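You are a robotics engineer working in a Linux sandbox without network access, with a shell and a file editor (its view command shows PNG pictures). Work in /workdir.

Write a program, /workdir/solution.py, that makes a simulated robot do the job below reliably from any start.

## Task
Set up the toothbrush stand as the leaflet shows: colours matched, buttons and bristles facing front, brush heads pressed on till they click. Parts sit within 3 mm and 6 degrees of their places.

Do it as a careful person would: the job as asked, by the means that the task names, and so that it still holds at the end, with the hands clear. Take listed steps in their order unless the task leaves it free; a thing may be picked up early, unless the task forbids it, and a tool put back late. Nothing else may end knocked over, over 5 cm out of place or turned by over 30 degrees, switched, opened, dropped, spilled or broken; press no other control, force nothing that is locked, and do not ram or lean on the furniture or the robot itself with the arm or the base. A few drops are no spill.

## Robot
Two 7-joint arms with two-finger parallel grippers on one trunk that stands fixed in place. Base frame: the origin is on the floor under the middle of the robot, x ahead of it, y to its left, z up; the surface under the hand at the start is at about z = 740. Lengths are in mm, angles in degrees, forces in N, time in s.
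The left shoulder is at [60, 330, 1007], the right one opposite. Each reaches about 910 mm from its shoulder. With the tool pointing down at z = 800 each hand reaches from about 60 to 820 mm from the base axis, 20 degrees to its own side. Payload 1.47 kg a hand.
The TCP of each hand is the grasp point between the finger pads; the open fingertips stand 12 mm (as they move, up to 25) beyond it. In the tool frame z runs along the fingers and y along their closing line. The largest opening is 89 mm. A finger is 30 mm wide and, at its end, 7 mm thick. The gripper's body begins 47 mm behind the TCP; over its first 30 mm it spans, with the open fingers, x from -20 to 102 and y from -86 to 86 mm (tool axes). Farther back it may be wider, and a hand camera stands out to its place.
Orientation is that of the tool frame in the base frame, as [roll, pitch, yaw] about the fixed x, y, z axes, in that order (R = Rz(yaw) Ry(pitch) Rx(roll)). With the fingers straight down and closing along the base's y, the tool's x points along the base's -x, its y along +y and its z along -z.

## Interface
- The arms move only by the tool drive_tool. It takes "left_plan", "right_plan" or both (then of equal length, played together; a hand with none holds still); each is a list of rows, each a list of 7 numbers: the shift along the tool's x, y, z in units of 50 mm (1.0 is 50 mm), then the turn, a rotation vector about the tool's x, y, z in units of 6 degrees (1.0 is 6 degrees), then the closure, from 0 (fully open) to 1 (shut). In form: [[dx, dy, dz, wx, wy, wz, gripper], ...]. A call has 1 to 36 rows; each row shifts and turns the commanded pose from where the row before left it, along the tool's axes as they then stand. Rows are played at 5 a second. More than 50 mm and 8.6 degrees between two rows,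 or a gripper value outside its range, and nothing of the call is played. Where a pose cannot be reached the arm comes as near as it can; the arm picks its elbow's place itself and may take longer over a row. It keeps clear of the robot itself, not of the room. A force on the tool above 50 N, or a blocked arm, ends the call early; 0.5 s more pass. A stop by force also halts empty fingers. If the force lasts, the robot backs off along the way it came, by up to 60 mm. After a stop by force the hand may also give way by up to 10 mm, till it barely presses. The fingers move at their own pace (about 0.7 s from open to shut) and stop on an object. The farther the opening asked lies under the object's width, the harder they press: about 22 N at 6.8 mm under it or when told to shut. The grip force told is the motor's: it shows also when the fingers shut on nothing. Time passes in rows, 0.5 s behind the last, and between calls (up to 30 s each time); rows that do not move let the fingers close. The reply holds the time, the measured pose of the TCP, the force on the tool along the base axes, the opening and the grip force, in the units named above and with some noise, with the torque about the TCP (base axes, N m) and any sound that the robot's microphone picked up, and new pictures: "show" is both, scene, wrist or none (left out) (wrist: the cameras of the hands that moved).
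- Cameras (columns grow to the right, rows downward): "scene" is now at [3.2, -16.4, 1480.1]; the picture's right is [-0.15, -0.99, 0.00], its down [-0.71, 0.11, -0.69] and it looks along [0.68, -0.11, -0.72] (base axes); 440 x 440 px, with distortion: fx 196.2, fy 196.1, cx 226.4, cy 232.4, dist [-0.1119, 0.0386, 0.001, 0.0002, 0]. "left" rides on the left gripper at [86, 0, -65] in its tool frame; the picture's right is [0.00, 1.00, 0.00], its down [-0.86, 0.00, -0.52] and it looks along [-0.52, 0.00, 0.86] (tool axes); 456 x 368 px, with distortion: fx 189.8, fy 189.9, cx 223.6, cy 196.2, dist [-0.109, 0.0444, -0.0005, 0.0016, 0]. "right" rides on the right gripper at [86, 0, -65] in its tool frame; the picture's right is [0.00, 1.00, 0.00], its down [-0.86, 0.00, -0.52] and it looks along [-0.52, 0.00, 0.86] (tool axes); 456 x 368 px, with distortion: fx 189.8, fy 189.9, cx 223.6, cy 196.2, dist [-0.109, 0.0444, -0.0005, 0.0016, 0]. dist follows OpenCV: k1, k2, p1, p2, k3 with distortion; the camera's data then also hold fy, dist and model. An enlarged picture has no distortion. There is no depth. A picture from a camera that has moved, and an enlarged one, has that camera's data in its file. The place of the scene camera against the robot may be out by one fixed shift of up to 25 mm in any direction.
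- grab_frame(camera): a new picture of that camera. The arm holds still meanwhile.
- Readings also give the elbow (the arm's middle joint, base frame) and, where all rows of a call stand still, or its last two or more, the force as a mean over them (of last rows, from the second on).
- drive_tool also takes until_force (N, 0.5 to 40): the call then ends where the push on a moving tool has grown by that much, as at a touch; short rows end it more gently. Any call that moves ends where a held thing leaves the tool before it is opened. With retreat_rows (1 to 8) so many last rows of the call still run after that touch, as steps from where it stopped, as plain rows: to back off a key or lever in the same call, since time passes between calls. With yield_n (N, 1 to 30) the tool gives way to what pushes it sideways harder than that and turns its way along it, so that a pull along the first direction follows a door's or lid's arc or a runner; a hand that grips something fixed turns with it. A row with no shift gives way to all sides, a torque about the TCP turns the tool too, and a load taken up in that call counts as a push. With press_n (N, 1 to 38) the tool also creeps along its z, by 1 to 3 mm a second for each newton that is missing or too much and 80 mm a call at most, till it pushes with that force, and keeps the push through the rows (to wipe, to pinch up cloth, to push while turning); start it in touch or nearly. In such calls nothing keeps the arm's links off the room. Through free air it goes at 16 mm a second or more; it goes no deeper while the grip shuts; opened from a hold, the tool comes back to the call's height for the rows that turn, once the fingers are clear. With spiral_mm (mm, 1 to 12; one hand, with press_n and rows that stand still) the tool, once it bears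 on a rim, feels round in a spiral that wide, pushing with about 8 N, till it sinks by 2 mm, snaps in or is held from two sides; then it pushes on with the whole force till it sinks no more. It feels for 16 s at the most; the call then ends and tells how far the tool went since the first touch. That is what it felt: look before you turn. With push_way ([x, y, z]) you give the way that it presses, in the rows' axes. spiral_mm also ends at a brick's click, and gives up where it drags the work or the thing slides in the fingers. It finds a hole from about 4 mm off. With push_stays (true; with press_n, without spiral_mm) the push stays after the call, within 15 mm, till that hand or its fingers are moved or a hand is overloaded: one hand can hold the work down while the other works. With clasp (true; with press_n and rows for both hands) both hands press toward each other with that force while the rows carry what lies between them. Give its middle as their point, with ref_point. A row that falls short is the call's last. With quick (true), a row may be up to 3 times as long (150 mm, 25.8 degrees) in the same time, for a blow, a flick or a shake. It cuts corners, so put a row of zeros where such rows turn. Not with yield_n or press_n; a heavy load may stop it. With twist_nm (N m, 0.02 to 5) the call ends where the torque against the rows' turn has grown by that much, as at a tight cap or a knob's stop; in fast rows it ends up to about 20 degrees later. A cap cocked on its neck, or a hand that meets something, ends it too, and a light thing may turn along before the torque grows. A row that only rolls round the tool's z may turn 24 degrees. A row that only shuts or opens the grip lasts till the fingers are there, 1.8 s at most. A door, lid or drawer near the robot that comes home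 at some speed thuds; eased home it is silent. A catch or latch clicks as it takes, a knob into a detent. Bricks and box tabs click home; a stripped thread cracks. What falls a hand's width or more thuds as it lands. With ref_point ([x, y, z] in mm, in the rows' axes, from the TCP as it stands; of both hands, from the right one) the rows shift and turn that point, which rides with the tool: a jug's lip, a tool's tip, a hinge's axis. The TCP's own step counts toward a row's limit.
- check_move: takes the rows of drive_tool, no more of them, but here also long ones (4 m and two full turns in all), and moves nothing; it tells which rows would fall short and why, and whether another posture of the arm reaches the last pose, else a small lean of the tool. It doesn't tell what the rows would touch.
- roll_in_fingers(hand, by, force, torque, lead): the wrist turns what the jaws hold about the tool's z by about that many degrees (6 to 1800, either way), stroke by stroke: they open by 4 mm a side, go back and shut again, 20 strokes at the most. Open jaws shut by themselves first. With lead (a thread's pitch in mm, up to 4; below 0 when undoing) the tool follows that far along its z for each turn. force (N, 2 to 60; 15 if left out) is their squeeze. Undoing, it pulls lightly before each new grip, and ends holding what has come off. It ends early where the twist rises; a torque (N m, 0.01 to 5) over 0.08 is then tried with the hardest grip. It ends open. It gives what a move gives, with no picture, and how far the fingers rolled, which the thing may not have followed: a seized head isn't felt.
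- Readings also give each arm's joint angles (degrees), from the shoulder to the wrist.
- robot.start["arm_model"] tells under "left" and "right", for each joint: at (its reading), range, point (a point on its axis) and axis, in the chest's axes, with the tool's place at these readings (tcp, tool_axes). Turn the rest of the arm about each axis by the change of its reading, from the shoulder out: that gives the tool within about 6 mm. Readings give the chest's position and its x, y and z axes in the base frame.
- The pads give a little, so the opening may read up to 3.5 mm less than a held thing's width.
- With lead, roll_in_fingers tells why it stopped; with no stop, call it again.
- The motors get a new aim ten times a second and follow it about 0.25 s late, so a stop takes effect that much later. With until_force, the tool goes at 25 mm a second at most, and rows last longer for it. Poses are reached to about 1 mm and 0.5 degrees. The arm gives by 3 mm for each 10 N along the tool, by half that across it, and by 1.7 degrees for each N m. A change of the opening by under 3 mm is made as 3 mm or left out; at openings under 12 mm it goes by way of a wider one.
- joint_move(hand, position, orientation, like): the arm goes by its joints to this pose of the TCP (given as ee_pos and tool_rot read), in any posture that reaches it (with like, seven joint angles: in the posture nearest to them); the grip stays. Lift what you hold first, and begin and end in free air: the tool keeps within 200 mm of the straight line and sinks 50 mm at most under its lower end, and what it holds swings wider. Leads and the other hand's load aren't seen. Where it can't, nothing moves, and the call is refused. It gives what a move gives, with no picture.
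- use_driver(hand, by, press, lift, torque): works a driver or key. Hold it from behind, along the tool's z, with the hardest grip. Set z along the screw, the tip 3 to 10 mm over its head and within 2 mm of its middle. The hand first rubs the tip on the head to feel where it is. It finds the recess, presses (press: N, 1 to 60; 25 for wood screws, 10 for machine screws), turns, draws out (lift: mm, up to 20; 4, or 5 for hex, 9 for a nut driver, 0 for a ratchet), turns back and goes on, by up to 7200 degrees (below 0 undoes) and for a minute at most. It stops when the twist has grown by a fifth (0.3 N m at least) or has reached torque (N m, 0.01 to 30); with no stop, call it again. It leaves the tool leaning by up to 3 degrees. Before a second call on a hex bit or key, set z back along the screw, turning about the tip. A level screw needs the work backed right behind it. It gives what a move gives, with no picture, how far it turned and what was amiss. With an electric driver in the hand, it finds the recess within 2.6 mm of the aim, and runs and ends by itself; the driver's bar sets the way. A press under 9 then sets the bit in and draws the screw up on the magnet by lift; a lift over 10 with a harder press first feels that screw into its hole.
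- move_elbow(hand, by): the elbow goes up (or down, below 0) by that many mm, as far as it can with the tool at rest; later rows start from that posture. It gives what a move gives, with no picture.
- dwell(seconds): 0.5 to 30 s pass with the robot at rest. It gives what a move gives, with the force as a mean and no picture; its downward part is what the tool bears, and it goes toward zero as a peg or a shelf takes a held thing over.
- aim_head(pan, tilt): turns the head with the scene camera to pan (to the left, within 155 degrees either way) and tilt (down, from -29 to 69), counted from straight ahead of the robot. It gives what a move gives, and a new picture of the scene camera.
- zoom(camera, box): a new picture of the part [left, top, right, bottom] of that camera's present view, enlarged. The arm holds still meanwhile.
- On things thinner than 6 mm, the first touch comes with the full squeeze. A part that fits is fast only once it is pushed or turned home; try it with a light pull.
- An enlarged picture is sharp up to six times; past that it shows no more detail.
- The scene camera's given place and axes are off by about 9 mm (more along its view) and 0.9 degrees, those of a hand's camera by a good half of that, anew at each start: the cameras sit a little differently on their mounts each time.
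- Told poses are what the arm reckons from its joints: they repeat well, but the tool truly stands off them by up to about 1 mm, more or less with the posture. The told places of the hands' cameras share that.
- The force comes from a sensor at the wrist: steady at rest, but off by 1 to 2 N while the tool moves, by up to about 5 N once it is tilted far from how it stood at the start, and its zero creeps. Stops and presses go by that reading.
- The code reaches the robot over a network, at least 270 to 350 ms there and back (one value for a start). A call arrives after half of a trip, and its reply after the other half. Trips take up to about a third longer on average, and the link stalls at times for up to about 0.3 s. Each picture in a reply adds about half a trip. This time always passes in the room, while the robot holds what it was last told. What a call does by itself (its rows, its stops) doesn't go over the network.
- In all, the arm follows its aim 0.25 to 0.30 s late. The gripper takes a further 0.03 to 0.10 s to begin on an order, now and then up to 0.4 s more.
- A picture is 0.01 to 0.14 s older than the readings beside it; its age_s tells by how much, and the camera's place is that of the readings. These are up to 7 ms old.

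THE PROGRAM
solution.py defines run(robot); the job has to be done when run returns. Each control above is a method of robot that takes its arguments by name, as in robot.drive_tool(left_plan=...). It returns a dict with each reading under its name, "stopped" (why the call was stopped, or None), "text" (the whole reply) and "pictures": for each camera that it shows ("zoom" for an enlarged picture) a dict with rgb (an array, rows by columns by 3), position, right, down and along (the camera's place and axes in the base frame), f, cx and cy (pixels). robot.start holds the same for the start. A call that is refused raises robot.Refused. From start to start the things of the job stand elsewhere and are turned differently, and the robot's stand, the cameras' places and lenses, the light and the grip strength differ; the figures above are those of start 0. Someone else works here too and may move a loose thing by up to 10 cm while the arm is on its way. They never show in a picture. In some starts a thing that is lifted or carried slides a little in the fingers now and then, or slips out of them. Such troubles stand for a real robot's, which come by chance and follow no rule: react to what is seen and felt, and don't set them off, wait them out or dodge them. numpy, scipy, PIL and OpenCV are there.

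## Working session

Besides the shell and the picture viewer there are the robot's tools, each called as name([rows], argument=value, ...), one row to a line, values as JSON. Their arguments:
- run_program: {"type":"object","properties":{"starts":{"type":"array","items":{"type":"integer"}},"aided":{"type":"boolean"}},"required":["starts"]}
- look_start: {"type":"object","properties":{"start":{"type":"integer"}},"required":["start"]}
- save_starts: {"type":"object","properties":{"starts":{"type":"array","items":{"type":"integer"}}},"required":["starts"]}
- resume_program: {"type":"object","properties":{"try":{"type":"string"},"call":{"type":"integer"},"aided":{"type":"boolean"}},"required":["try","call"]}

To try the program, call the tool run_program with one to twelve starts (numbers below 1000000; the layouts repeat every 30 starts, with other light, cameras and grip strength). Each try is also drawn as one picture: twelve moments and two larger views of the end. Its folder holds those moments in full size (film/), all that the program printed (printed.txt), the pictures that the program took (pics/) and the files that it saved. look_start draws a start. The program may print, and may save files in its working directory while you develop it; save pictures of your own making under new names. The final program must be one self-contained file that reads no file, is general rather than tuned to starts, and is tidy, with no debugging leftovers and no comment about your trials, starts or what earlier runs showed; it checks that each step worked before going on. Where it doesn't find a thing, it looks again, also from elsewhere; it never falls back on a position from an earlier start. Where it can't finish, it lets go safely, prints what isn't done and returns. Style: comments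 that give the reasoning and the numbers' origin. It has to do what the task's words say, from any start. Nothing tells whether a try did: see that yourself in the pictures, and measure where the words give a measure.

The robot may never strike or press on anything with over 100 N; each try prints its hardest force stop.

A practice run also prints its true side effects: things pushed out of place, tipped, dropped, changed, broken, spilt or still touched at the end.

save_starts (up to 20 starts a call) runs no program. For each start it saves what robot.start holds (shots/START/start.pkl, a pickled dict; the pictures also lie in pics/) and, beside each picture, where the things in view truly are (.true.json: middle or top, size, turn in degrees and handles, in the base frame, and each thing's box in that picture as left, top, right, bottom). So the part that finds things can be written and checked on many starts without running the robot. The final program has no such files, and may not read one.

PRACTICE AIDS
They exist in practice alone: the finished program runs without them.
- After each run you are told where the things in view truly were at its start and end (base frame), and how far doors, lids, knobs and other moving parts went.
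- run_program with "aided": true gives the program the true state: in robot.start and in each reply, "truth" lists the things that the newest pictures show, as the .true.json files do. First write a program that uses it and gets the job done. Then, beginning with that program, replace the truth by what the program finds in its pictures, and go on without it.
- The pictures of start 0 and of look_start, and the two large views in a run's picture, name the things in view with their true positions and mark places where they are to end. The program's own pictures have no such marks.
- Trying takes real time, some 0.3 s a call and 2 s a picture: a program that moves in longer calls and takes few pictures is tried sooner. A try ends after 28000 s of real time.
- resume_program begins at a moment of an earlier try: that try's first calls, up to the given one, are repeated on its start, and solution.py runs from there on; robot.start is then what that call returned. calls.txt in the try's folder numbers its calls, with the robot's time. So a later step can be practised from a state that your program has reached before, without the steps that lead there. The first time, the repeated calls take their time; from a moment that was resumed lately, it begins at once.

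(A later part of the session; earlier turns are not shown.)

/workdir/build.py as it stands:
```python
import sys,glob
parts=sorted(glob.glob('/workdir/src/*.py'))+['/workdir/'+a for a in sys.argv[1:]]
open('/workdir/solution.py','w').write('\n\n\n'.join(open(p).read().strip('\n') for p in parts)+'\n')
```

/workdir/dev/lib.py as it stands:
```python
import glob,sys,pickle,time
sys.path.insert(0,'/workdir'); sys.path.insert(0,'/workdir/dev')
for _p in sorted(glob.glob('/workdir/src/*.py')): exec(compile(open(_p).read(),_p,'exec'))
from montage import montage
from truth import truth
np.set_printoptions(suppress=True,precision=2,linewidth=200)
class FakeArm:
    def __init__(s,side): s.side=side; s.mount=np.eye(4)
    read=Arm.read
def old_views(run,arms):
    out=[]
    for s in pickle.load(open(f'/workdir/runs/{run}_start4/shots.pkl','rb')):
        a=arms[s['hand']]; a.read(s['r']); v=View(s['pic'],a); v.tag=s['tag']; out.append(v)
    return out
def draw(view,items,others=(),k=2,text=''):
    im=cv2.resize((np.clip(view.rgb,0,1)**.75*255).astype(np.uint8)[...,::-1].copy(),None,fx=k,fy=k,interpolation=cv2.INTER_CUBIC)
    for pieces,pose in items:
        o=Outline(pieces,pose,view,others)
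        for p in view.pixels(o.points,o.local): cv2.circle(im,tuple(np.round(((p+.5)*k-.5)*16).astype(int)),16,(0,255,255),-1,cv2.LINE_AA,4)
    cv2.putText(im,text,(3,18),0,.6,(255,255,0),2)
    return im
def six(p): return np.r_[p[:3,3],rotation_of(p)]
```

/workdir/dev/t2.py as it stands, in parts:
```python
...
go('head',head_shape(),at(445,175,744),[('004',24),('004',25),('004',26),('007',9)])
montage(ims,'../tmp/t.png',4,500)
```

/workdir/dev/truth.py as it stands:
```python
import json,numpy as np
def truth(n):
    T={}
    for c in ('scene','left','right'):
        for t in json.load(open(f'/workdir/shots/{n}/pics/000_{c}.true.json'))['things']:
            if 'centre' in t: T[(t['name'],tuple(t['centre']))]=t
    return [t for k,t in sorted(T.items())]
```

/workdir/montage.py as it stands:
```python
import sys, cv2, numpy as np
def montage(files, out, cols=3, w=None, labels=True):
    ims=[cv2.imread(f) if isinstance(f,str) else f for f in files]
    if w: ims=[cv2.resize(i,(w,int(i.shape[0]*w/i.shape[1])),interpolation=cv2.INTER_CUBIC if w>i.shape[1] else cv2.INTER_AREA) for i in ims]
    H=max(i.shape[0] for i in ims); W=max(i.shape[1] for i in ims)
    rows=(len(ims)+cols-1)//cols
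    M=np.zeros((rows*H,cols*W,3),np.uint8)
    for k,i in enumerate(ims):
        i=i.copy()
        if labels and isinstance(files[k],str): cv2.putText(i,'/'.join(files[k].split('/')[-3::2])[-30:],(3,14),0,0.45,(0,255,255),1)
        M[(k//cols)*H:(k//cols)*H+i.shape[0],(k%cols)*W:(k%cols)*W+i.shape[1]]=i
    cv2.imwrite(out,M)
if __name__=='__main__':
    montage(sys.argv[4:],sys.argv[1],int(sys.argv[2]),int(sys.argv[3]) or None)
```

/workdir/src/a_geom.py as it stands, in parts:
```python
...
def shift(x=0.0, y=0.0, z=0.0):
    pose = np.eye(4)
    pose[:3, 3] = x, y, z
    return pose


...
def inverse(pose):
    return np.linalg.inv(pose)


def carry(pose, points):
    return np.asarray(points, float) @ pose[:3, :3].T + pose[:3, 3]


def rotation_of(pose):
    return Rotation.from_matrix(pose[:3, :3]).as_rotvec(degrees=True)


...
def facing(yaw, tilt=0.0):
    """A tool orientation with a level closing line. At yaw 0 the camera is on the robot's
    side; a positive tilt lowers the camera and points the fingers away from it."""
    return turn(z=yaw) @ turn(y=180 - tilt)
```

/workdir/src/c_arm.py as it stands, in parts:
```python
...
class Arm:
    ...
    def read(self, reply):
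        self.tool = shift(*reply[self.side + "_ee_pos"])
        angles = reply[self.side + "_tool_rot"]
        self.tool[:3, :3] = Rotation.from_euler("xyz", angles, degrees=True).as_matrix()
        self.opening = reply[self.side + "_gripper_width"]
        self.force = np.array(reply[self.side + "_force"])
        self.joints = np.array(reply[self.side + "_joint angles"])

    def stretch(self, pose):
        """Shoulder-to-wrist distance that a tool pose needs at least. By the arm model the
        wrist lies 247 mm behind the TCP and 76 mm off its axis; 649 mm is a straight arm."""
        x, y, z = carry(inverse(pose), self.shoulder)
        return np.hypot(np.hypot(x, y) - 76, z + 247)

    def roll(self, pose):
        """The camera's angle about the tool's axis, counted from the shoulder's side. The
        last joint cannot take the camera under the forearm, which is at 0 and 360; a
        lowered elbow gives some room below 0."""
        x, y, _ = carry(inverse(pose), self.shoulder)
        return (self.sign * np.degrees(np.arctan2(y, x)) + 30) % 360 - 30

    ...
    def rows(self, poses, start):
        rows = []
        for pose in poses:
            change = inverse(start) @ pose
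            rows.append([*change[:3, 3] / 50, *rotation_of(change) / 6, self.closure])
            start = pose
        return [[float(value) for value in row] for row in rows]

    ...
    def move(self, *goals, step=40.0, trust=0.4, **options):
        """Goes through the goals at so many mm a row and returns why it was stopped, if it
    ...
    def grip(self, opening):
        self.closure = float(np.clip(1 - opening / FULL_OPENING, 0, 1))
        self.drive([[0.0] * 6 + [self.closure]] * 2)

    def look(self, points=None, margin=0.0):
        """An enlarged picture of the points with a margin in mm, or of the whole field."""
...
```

View /workdir/tmp/t.png

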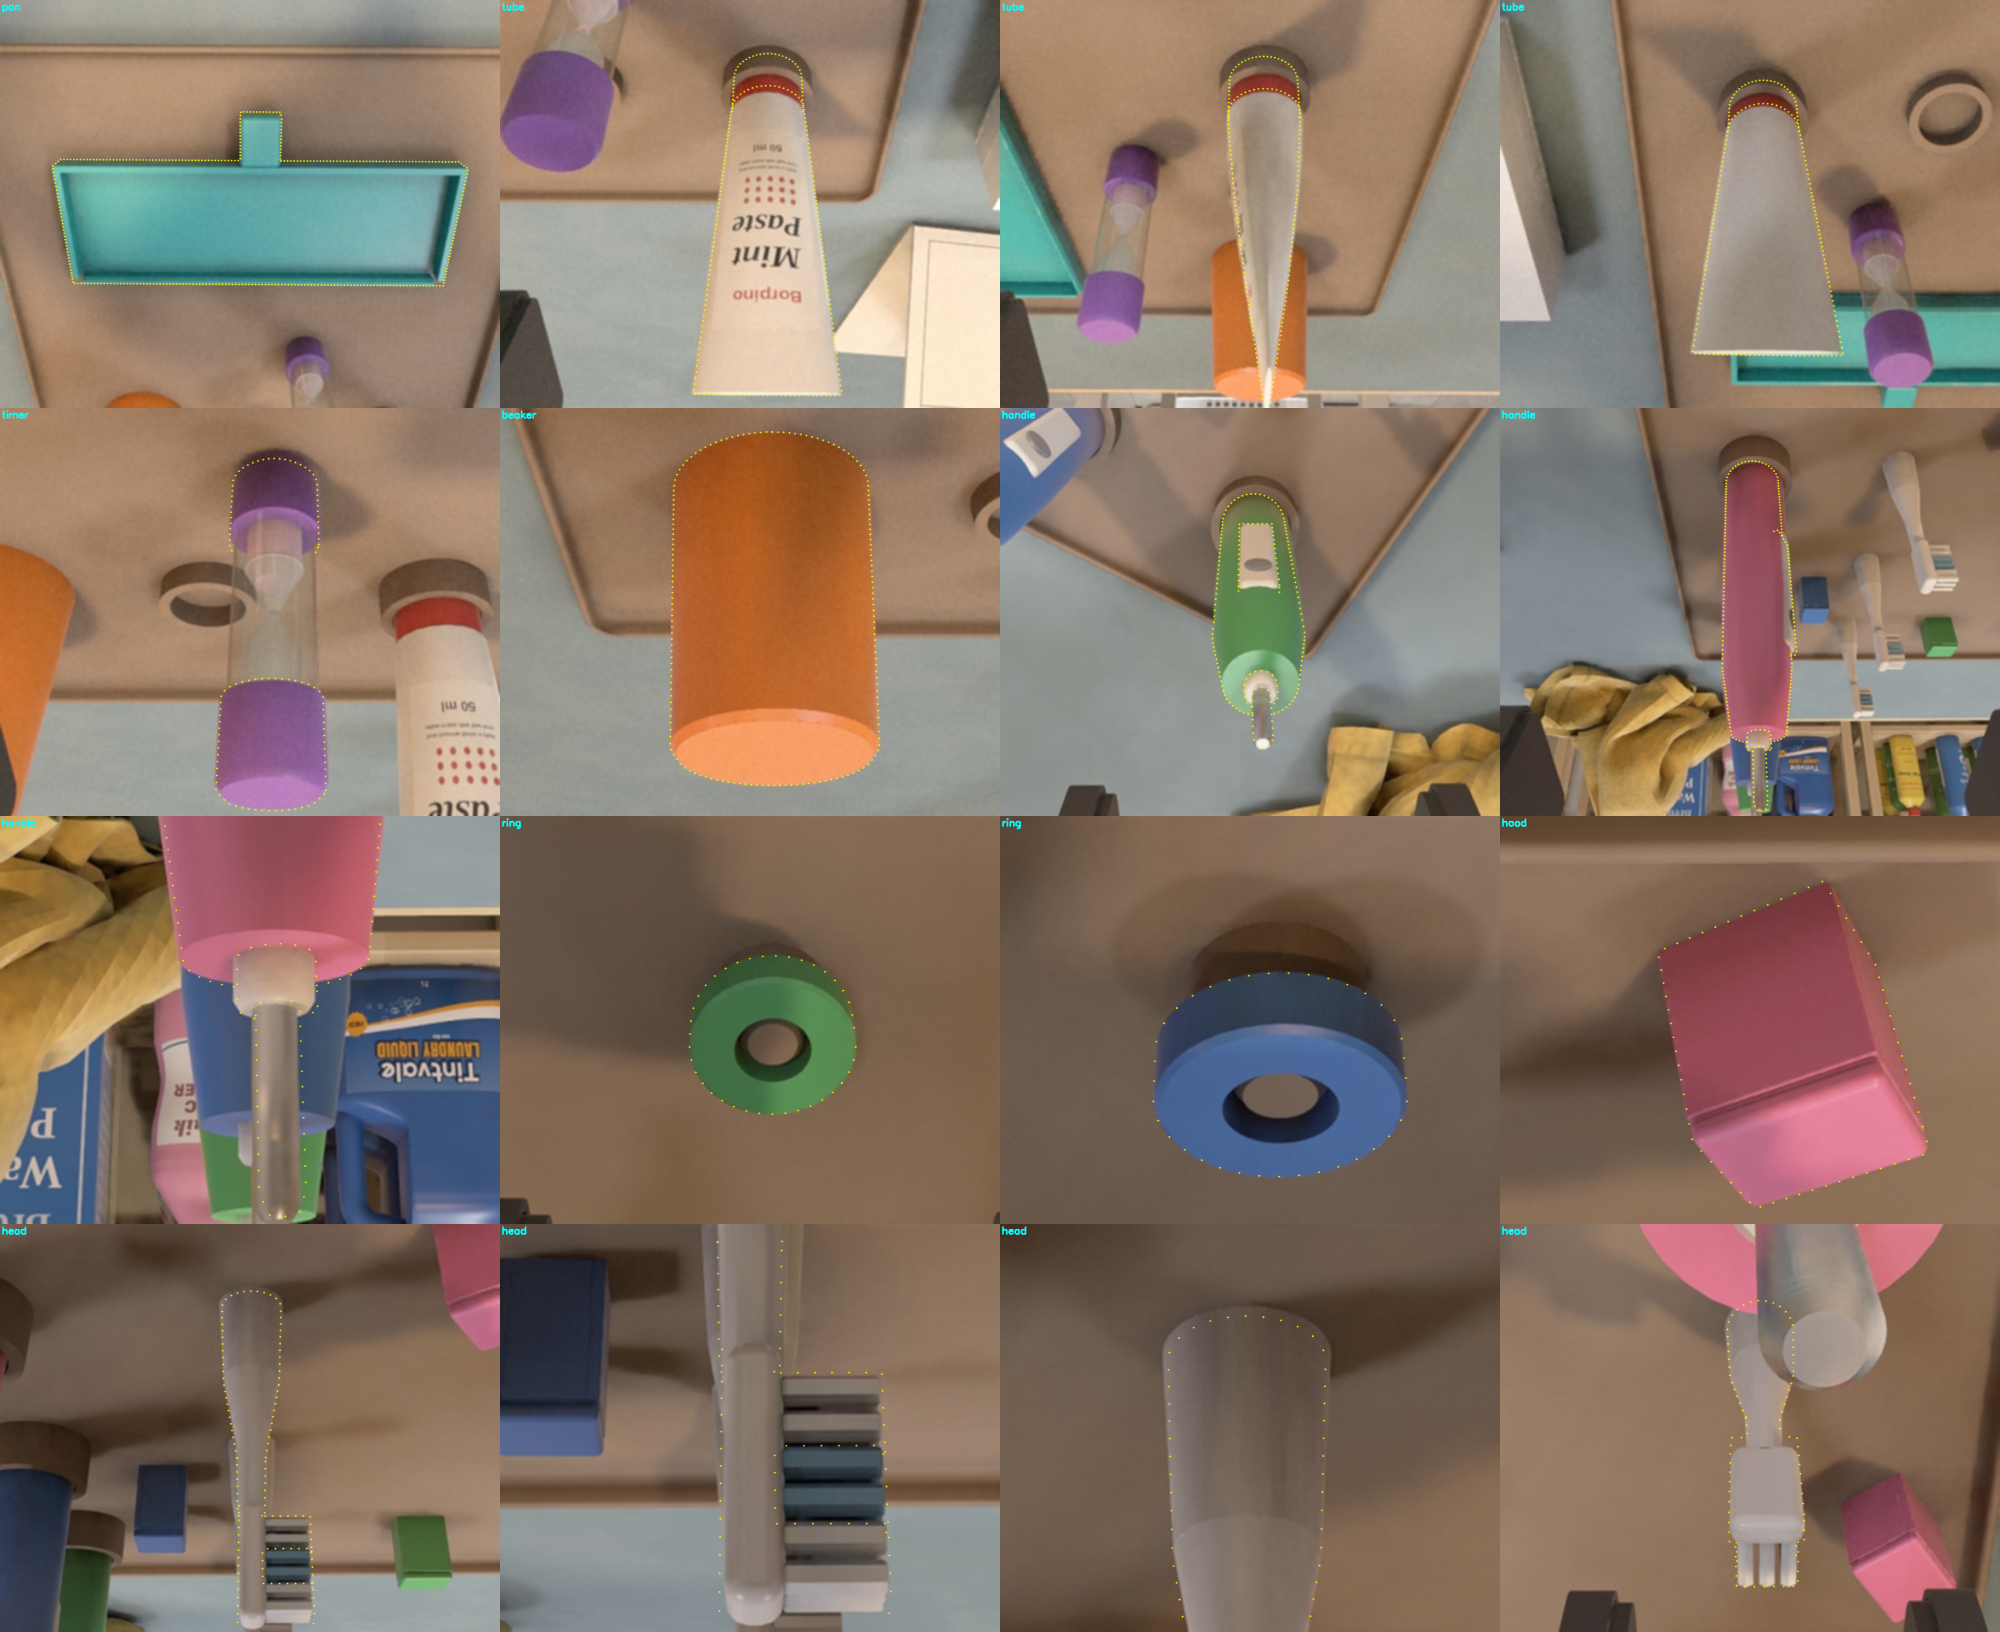

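```bash
cd /workdir && python3 - <<'E'
import pickle
for n in range(15):
    s=pickle.load(open(f'shots/{n}/start.pkl','rb'))
    print(n,s['left_ee_pos'],s['left_joint angles'],s['right_ee_pos'],s['right_joint angles'],s['pictures']['left']['f'],s['pictures']['right']['f'],s['pictures']['left']['rgb'].shape)
E
cat > dev/tail_posture.py <<'E'
def run(robot):
    np.set_printoptions(suppress=True,linewidth=200,precision=1)
    L,R=Arm(robot,'left'),Arm(robot,'right')
    for A in (L,R):
        P=shift(350,450*A.sign,1050)@facing(0)
        A.move(P); print(A.joints)
    r=robot.move_elbow(hand='left',by=300); L.read(r); print(r['text'][:300],L.joints,L.tool[:3,3],r['t'])
    for A in (L,R):
        r=robot.joint_move(hand=A.side,position=[350,450*A.sign,1050],orientation=[180,0,180],like=[-20,-45,0,135,0,90,160]); A.read(r); A.aim=A.tool.copy(); print(r['text'][:300],A.joints,A.tool[:3,3],r['t'])
        r=robot.joint_move(hand=A.side,position=[350,330*A.sign,1050],orientation=[180,0,180],like=[10,-45,0,135,0,90,-170]); A.read(r); A.aim=A.tool.copy(); print(r['text'][:300],A.joints,A.tool[:3,3],r['t'])
    for G in (shift(560,-100,960)@facing(0,15),shift(700,-200,960)@facing(0,0),shift(350,330,1050)@facing(-100)):
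        r=robot.check_move(left_plan=L.rows([shift(z=20)@L.aim,G,shift(z=20)@G],L.aim)); print({k:v for k,v in r.items() if k!='pictures'})
    for p,y,t in (((430,-100,1000),180,0),((560,-60,990),180,-15),((450,30,960),0,0),((560,-100,960),0,15),((315,400,960),0,0),((315,400,960),180,0),((560,-100,960),180,-15),((330,0,960),90,-60),((330,0,960),90,30),((330,0,960),270,-60),((330,0,960),270,30),((330,0,960),180,-60),((330,0,960),0,-60),((350,330,1050),0,0)):
        G=shift(*p)@facing(y,t)
        s=L.move(G); print(p,y,t,'arrive',L.tool[:3,3]-G[:3,3],rotation_of(inverse(G)@L.tool),L.joints,round(L.stretch(G)),round(L.roll(G)),s)
    # gripper shape, seen by the right camera
    R.move(shift(400,-150,1000)@facing(90,59))
    for y,w in ((0,88.7),(90,88.7),(90,30)):
        L.move(shift(400,150,1000)@facing(y)); L.grip(w); v=R.look([[400,150,1090]],130)
        pickle.dump((v.rgb,v.told,v.f,v.centre,L.tool),open(f'g{y}_{int(w)}.pkl','wb'))
import pickle
E
python3 build.py dev/tail_posture.py
```

```text
0 [414.5, 206.1, 1051.9] [38.0, -21.0, -15.6, 123.0, -5.7, 77.3, -155.4] [439.8, -144.6, 999.4] [83.4, -17.2, -51.9, 122.0, -14.4, 69.4, -141.9] 189.8 189.8 (368, 456, 3)
1 [475.1, 244.3, 1011.6] [88.8, -29.6, -64.5, 119.2, -27.3, 76.2, -145.4] [374.9, -113.9, 1078.6] [47.8, -19.2, -11.1, 117.6, -3.6, 81.3, -142.1] 189.8 189.8 (368, 456, 3)
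2 [410.3, 215.5, 1058.0] [83.6, -37.6, -48.2, 121.8, -27.1, 85.7, -135.7] [373.9, -115.9, 1097.0] [54.8, -19.7, -16.7, 114.5, -5.5, 84.6, -140.4] 189.8 189.8 (368, 456, 3)
3 [402.7, 312.1, 1039.5] [46.0, -33.1, -33.4, 129.6, -17.8, 79.5, -159.6] [462.6, 14.2, 1024.8] [30.6, 10.2, 10.9, 95.2, -2.0, 74.8, -138.1] 189.8 189.8 (368, 456, 3)
4 [568.9, 318.6, 1013.6] [112.7, -48.1, -82.3, 98.6, -47.5, 89.9, -145.6] [423.2, -187.3, 1031.2] [81.2, -28.6, -48.9, 122.9, -21.6, 77.7, -139.1] 189.8 189.8 (368, 456, 3)
5 [506.0, 398.2, 1030.4] [-63.1, -8.8, 51.0, 112.3, 7.1, 73.3, 165.6] [495.6, -97.3, 1043.3] [15.5, 2.9, 12.9, 101.0, -0.7, 76.2, -151.4] 189.8 189.8 (368, 456, 3)
6 [387.1, 252.8, 1050.4] [80.8, -47.6, -45.8, 127.4, -32.1, 89.9, -134.0] [382.1, -88.5, 1060.5] [45.2, -15.1, -7.2, 117.1, -1.9, 77.8, -141.3] 189.8 189.8 (368, 456, 3)
7 [384.3, 399.5, 1055.3] [-37.4, -30.9, 19.5, 129.2, 10.0, 80.5, 157.8] [462.8, 7.3, 1072.2] [29.2, 9.6, 12.0, 88.2, -2.0, 82.4, -138.7] 189.8 189.8 (368, 456, 3)
8 [388.8, 250.8, 1103.4] [59.8, -33.5, -32.5, 119.1, -17.2, 90.1, -148.2] [449.2, -111.4, 1006.9] [29.8, -5.7, -0.5, 116.7, -0.1, 69.1, -150.6] 189.8 189.8 (368, 456, 3)
9 [440.1, 303.0, 1052.2] [68.2, -33.4, -49.3, 120.9, -25.0, 83.0, -152.7] [371.2, -124.1, 1102.6] [59.0, -21.6, -20.2, 114.6, -7.4, 85.8, -139.4] 189.8 189.8 (368, 456, 3)
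10 [427.8, 176.2, 1075.4] [39.0, -16.1, -14.0, 115.2, -3.9, 80.5, -153.8] [359.6, -154.2, 1103.0] [64.9, -28.3, -25.5, 118.2, -11.8, 87.8, -137.4] 189.8 189.8 (368, 456, 3)
11 [378.7, 334.5, 1087.3] [59.9, -44.9, -38.8, 123.8, -26.3, 93.7, -151.6] [387.1, -57.9, 1087.7] [35.3, -10.3, 3.9, 108.2, 0.7, 82.1, -140.9] 189.8 189.8 (368, 456, 3)
12 [401.2, 231.0, 1089.6] [35.9, -24.7, -15.3, 119.8, -6.4, 84.3, -157.3] [437.6, -148.9, 1016.6] [83.3, -19.1, -51.0, 120.3, -15.4, 72.6, -141.4] 189.8 189.8 (368, 456, 3)
13 [450.9, 282.3, 1038.3] [71.3, -30.0, -51.8, 121.0, -23.5, 79.7, -151.9] [377.3, -103.9, 1102.8] [53.2, -17.4, -14.6, 111.7, -4.3, 85.2, -140.5] 189.8 189.8 (368, 456, 3)
14 [412.5, 363.1, 1037.2] [-49.4, -30.9, 34.9, 128.3, 17.5, 78.4, 157.9] [453.7, -91.1, 1005.9] [25.5, -3.1, 5.6, 113.9, 0.3, 69.1, -149.1] 189.8 189.8 (368, 456, 3)
```

run_program(starts=[4])

```text
start 4: the program ran to its end; ended at 123 s after 35 calls; force stops 0; side effects: none; picture: runs/009_start4/film.png
truly, at the start (base frame, mm): toothbrush handle middle [515.0, 255.0, 821.0], turned -115.0 degrees; name ring middle [315.0, 175.0, 754.0], turned -90.0 degrees; bristle hood middle [476.0, 282.0, 756.0], turned -2.0 degrees; toothbrush handle middle [515.0, 175.0, 821.0], turned -75.0 degrees; name ring middle [315.0, 335.0, 754.0], turned -90.0 degrees; bristle hood middle [396.0, 144.0, 756.0], turned -55.0 degrees; toothbrush handle middle [515.0, 335.0, 821.0], turned -60.0 degrees; name ring middle [315.0, 255.0, 754.0], turned -90.0 degrees; bristle hood middle [377.0, 335.0, 756.0], turned -90.0 degrees; drip pan middle [334.0, -325.0, 751.0], turned -90.0 degrees; mint paste tube middle [485.0, -245.0, 806.0], turned -90.0 degrees; sand timer middle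 [425.0, -297.0, 787.0], turned 152.0 degrees; rinsing beaker middle [485.0, -395.0, 782.0], turned -90.0 degrees; click-on brush head middle [443.0, 335.0, 780.0], turned -90.0 degrees; click-on brush head middle [443.0, 255.0, 780.0], turned -90.0 degrees; click-on brush head middle [443.0, 175.0, 780.0], turned -90.0 degrees
truly, at the end (base frame, mm): toothbrush handle middle [515.0, 255.0, 821.0], turned -115.0 degrees; name ring middle [315.0, 175.0, 754.0], turned -90.0 degrees; bristle hood middle [476.0, 282.0, 756.0], turned -2.0 degrees; toothbrush handle middle [515.0, 175.0, 821.0], turned -75.0 degrees; name ring middle [315.0, 335.0, 754.0], turned -90.0 degrees; bristle hood middle [396.0, 144.0, 756.0], turned -55.0 degrees; toothbrush handle middle [515.0, 335.0, 821.0], turned -60.0 degrees; name ring middle [315.0, 255.0, 754.0], turned -90.0 degrees; bristle hood middle [377.0, 335.0, 756.0], turned -90.0 degrees; drip pan middle [334.0, -325.0, 751.0], turned -90.0 degrees; mint paste tube middle [485.0, -245.0, 806.0], turned -90.0 degrees; sand timer middle [425.0, -297.0, 787.0], turned 152.0 degrees; rinsing beaker middle [485.0, -395.0, 782.0], turned -90.0 degrees; click-on brush head middle [443.0, 335.0, 780.0], turned -90.0 degrees; click-on brush head middle [443.0, 255.0, 780.0], turned -90.0 degrees; click-on brush head middle [443.0, 175.0, 780.0], turned -90.0 degrees
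1049.9] 37.2
{'stopped': None, 'text': 'every row is in reach', 'every row is in reach': ''}
{'stopped': None, 'text': 'left hand would fall short: row 2, 3 (row 2: the arm is stretched; short by 158.0 mm and 0.0 degrees; no clear posture reaches the last pose from here)', 'left hand would fall short': 'row 2, 3 (row 2: the arm is stretched; short by 158.0 mm and 0.0 degrees; no clear posture reaches the last pose from here)'}
{'stopped': None, 'text': "left hand would fall short: row 2, 3 (row 2: the arm would meet the robot's body; short by 2.0 mm and 11.0 degrees; another posture of the arm reaches the last pose)", 'left hand would fall short': "row 2, 3 (row 2: the arm would meet the robot's body; short by 2.0 mm and 11.0 degrees; another posture of the arm reaches the last pose)"}
(430, -100, 1000) 180 0 arrive [0.7 0.3 1.2] [-0.1 -0.2 -0.3] [ 18.2  22.   38.3  87.8 -13.6  75.1  58.3] 547 229 None
(560, -60, 990) 180 -15 arrive [0.  0.  1.3] [-0.  -0.2 -0. ] [ 15.   26.5  33.6  85.4 -27.6  63.6  55. ] 551 219 None
(450, 30, 960) 0 0 arrive [ 0.3  0.1 -0.3] [0.2 0.  0. ] [ -35.9   22.1   81.9  111.8  -23.8   66.7 -124.8] 462 38 None
(560, -100, 960) 0 15 arrive [-0.1 -0.3 -0.6] [-0.   0.1 -0.1] [   7.6   41.5   54.5   78.6  -47.7   70.4 -113.2] 566 42 None
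(315, 400, 960) 0 0 arrive [-0.4 -0.5 -1.4] [ 0.4 -0.4 -0.1] [-126.6   72.8  132.   149.7  -45.2   93.3 -148.5] 275 -15 None
(315, 400, 960) 180 0 arrive [ 0.3  0.  -0.7] [ 0.2 -0.1  0.1] [-150.7   53.1  144.4  152.   -28.7   77.1   12.9] 275 165 None
(560, -100, 960) 180 -15 arrive [ 0.1 -0.9 -0.8] [ 0.1 -0.4  0.1] [-115.2  -32.9  151.3   80.8    6.3   58.7   38.8] 566 222 None
(330, 0, 960) 90 -60 arrive [-1.1  0.4 -0.9] [ 0.  -0.2  0.1] [-74.8  56.7 103.5 162.4 -12.8   4.4 -55.9] 230 115 None
(330, 0, 960) 90 30 arrive [-0.1  0.4 -0.7] [-0.1  0.1  0. ] [-79.  -17.6 132.6 102.7  -4.8  89.4 -36.7] 500 139 None
(330, 0, 960) 270 -60 arrive [-0.8 -0.  -0.7] [-0.2  0.   0.2] [-90.7 -41.2 145.   78.9 -12.6 115.8 140.3] 573 307 None
(330, 0, 960) 270 30 arrive [-0.6  0.3 -0.5] [-0.2  0.1 -0.2] [-88.8  30.  133.1 148.1  -1.3  31.4 135.4] 303 314 None
(330, 0, 960) 180 -60 arrive [-1.3 -0.5 -0.2] [-0.2 -0.1  0.2] [-73.1  16.6 149.3 147.8 -81.3  66.6 127.3] 267 254 None
(330, 0, 960) 0 -60 arrive [-0.2  0.3 -0.3] [ 0.2 -0.1 -0.2] [-17.2  88.7 100.1  87.1 -27.7 112.1 -90.8] 546 62 None
(350, 330, 1050) 0 0 arrive [-0.9  1.1 -0.7] [ 0.3 -0.  -0.1] [ -71.    92.3  142.7  127.9  -52.9  130.4 -110. ] 360 0 None
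```

```bash
cd /workdir && head -c 3500 runs/009_start4/printed.txt; cd dev; python3 - <<'E'
from lib import *
ims=[]
for n in ('g0_88','g90_88','g90_30'):
    rgb,told,f,c,tool=pickle.load(open(f'../runs/009_start4/{n}.pkl','rb'))
    im=cv2.resize((rgb**.7*255).astype(np.uint8)[...,::-1].copy(),None,fx=2,fy=2,interpolation=cv2.INTER_CUBIC)
    def px(P):
        s=carry(inverse(told)@tool,P); return tuple(((s[:2]/s[2]*f+c)*2).astype(int))
    ax=0 if n.startswith('g0') else 1
    for a in range(-120,121,20):
        P=np.zeros((2,3)); P[:,ax]=a; P[:,2]=40,-240; cv2.line(im,px(P[0]),px(P[1]),(0,255,255) if a else (0,0,255),1); cv2.putText(im,str(a),px(P[0]),0,.45,(255,255,0))
    for z in range(-240,41,20):
        P=np.zeros((2,3)); P[:,ax]=-120,120; P[:,2]=z; cv2.line(im,px(P[0]),px(P[1]),(0,255,255) if z else (0,0,255),1); cv2.putText(im,str(z),px(P[0]),0,.45,(255,255,0))
    ims.append(im)
montage(ims,'../tmp/t.png',3,660)
E
```

```text
[  63.2  -68.2  -46.5  128.2  -44.4  105.7 -152.9]
[  54.1  -60.4  -45.7  129.3  -38.9   98.9 -160.1]
t: 6.8
left_ee_pos: [350.5, 449.8, 1049.8]
left_tool_rot: [179.9, 0.1, -179.8]
left_force: [-0.1, -0.1, -0.1]
left_torque: [0.01, -0.01, 0.0]
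left_gripper_width: 88.7
left_grip_force: 0.0
left_joint angles: [32.2, -44.8, -37.8, 131.4, -25.6, 87.0, -175.0]
left_elbow: [-72.8, 451.1, 1244.0]
left hand [  32.2  -44.8  -37.8  131.4  -25.6   87.  -175. ] [ 350.5  449.8 1049.8] 6.8
t: 14.4
left_ee_pos: [350.1, 449.9, 1050.5]
left_tool_rot: [180.0, 0.1, -180.0]
left_force: [0.0, 0.0, -0.1]
left_torque: [0.0, -0.01, 0.0]
left_gripper_width: 88.7
left_grip_force: 0.1
left_joint angles: [-31.9, -32.8, 7.1, 132.9, 4.0, 79.7, 153.4]
left_elbow: [-33.9, 263.9, 1280.9]
right_ee_pos: [ [-31.9 -32.8   7.1 132.9   4.   79.7 153.4] [ 350.1  449.9 1050.5] 14.4
t: 22.6
left_ee_pos: [349.8, 329.6, 1050.2]
left_tool_rot: [179.8, 0.0, 179.9]
left_force: [0.1, 0.1, -0.1]
left_torque: [-0.01, 0.03, 0.0]
left_gripper_width: 88.7
left_grip_force: 0.0
left_joint angles: [13.1, -38.1, -9.3, 136.0, -6.0, 81.8, -173.4]
left_elbow: [-74.0, 370.1, 1270.2]
right_ee_pos: [  13.1  -38.1   -9.3  136.    -6.    81.8 -173.4] [ 349.8  329.6 1050.2] 22.6
t: 29.8
left_ee_pos: [350.0, 329.7, 1050.1]
left_tool_rot: [179.8, 0.0, 180.0]
left_force: [0.0, -0.1, -0.2]
left_torque: [0.01, 0.0, 0.0]
left_gripper_width: 88.7
left_grip_force: 0.0
left_joint angles: [13.1, -38.1, -9.3, 136.0, -6.0, 81.8, -173.4]
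left_elbow: [-74.0, 370.1, 1270.2]
right_ee_pos:  [-32.7 -32.6   7.6 132.7   4.4  79.9 153. ] [ 350.2 -450.5 1050.1] 29.8
t: 37.2
left_ee_pos: [350.0, 329.7, 1050.1]
left_tool_rot: [179.8, 0.0, 179.9]
left_force: [0.1, 0.0, -0.3]
left_torque: [0.01, 0.02, 0.0]
left_gripper_width: 88.7
left_grip_force: 0.1
left_joint angles: [13.1, -38.1, -9.3, 135.9, -6.0, 81.8, -173.4]
left_elbow: [-74.0, 370.1, 1270.2]
right_ee_pos:  [  13.4  -38.2   -9.7  136.    -6.1   81.8 -173.4] [ 349.7 -330.2 1049.9] 37.2
{'stopped': None, 'text': 'every row is in reach', 'every row is in reach': ''}
{'stopped': None, 'text': 'left hand would fall short: row 2, 3 (row 2: the arm is stretched; short by 158.0 mm and 0.0 degrees; no clear posture reaches the last pose from here)', 'left hand would fall short': 'row 2, 3 (row 2: the arm is stretched; short by 158.0 mm and 0.0 degrees; no clear posture reaches the last pose from here)'}
{'stopped': None, 'text': "left hand would fall short: row 2, 3 (row 2: the arm would meet the robot's body; short by 2.0 mm and 11.0 degrees; another posture of the arm reaches the last pose)", 'left hand would fall short': "row 2, 3 (row 2: the arm would meet the robot's body; short by 2.0 mm and 11.0 degrees; another posture of the arm reaches the last pose)"}
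(430, -100, 1000) 180 0 arrive [0.7 0.3 1.2] [-0.1 -0.2 -0.3] [ 18.2  22.   38.3  87.8 -13.6  75.1  58.3] 547 229 None
(560, -60, 990) 180 -15 arrive [0.  0.  1.3] [-0.  -0.2 -0. ] [ 15.   26.5  33.6  85.4 -27.6  63.6  55. ] 551 219 None
(450, 30, 960) 0 0 arrive [ 0.3  0.1 -0.3] [0.2 0.  0. ] [ -35.9   22.1   81.9  111.8  -23.8   66.7 -124.8] 462 38 None
(560, -100, 960) 0 15 arrive [-0.1 -0.3 -0.6] [-0.   0.1 -0.1] [   7.6   41.5   54.5   78.6  -47.7   70.4 -113.2] 566 42 None
(315, 400, 960) 0 0 arrive [-0.4 -0.5 -1.4] [ 0.4 -0.4 -0.1] [-126.6   72.8  132.   149.7  -45.2   93.3 -148.5] 275 -15 None
(315, 400, 960) 180 0 arrive [ 0.3  0.  -0.7] [ 0.2 -0.1  0.1] [-150.7   53.1  144.4  152.   -28.7   77.1   12.9] 275 16
```

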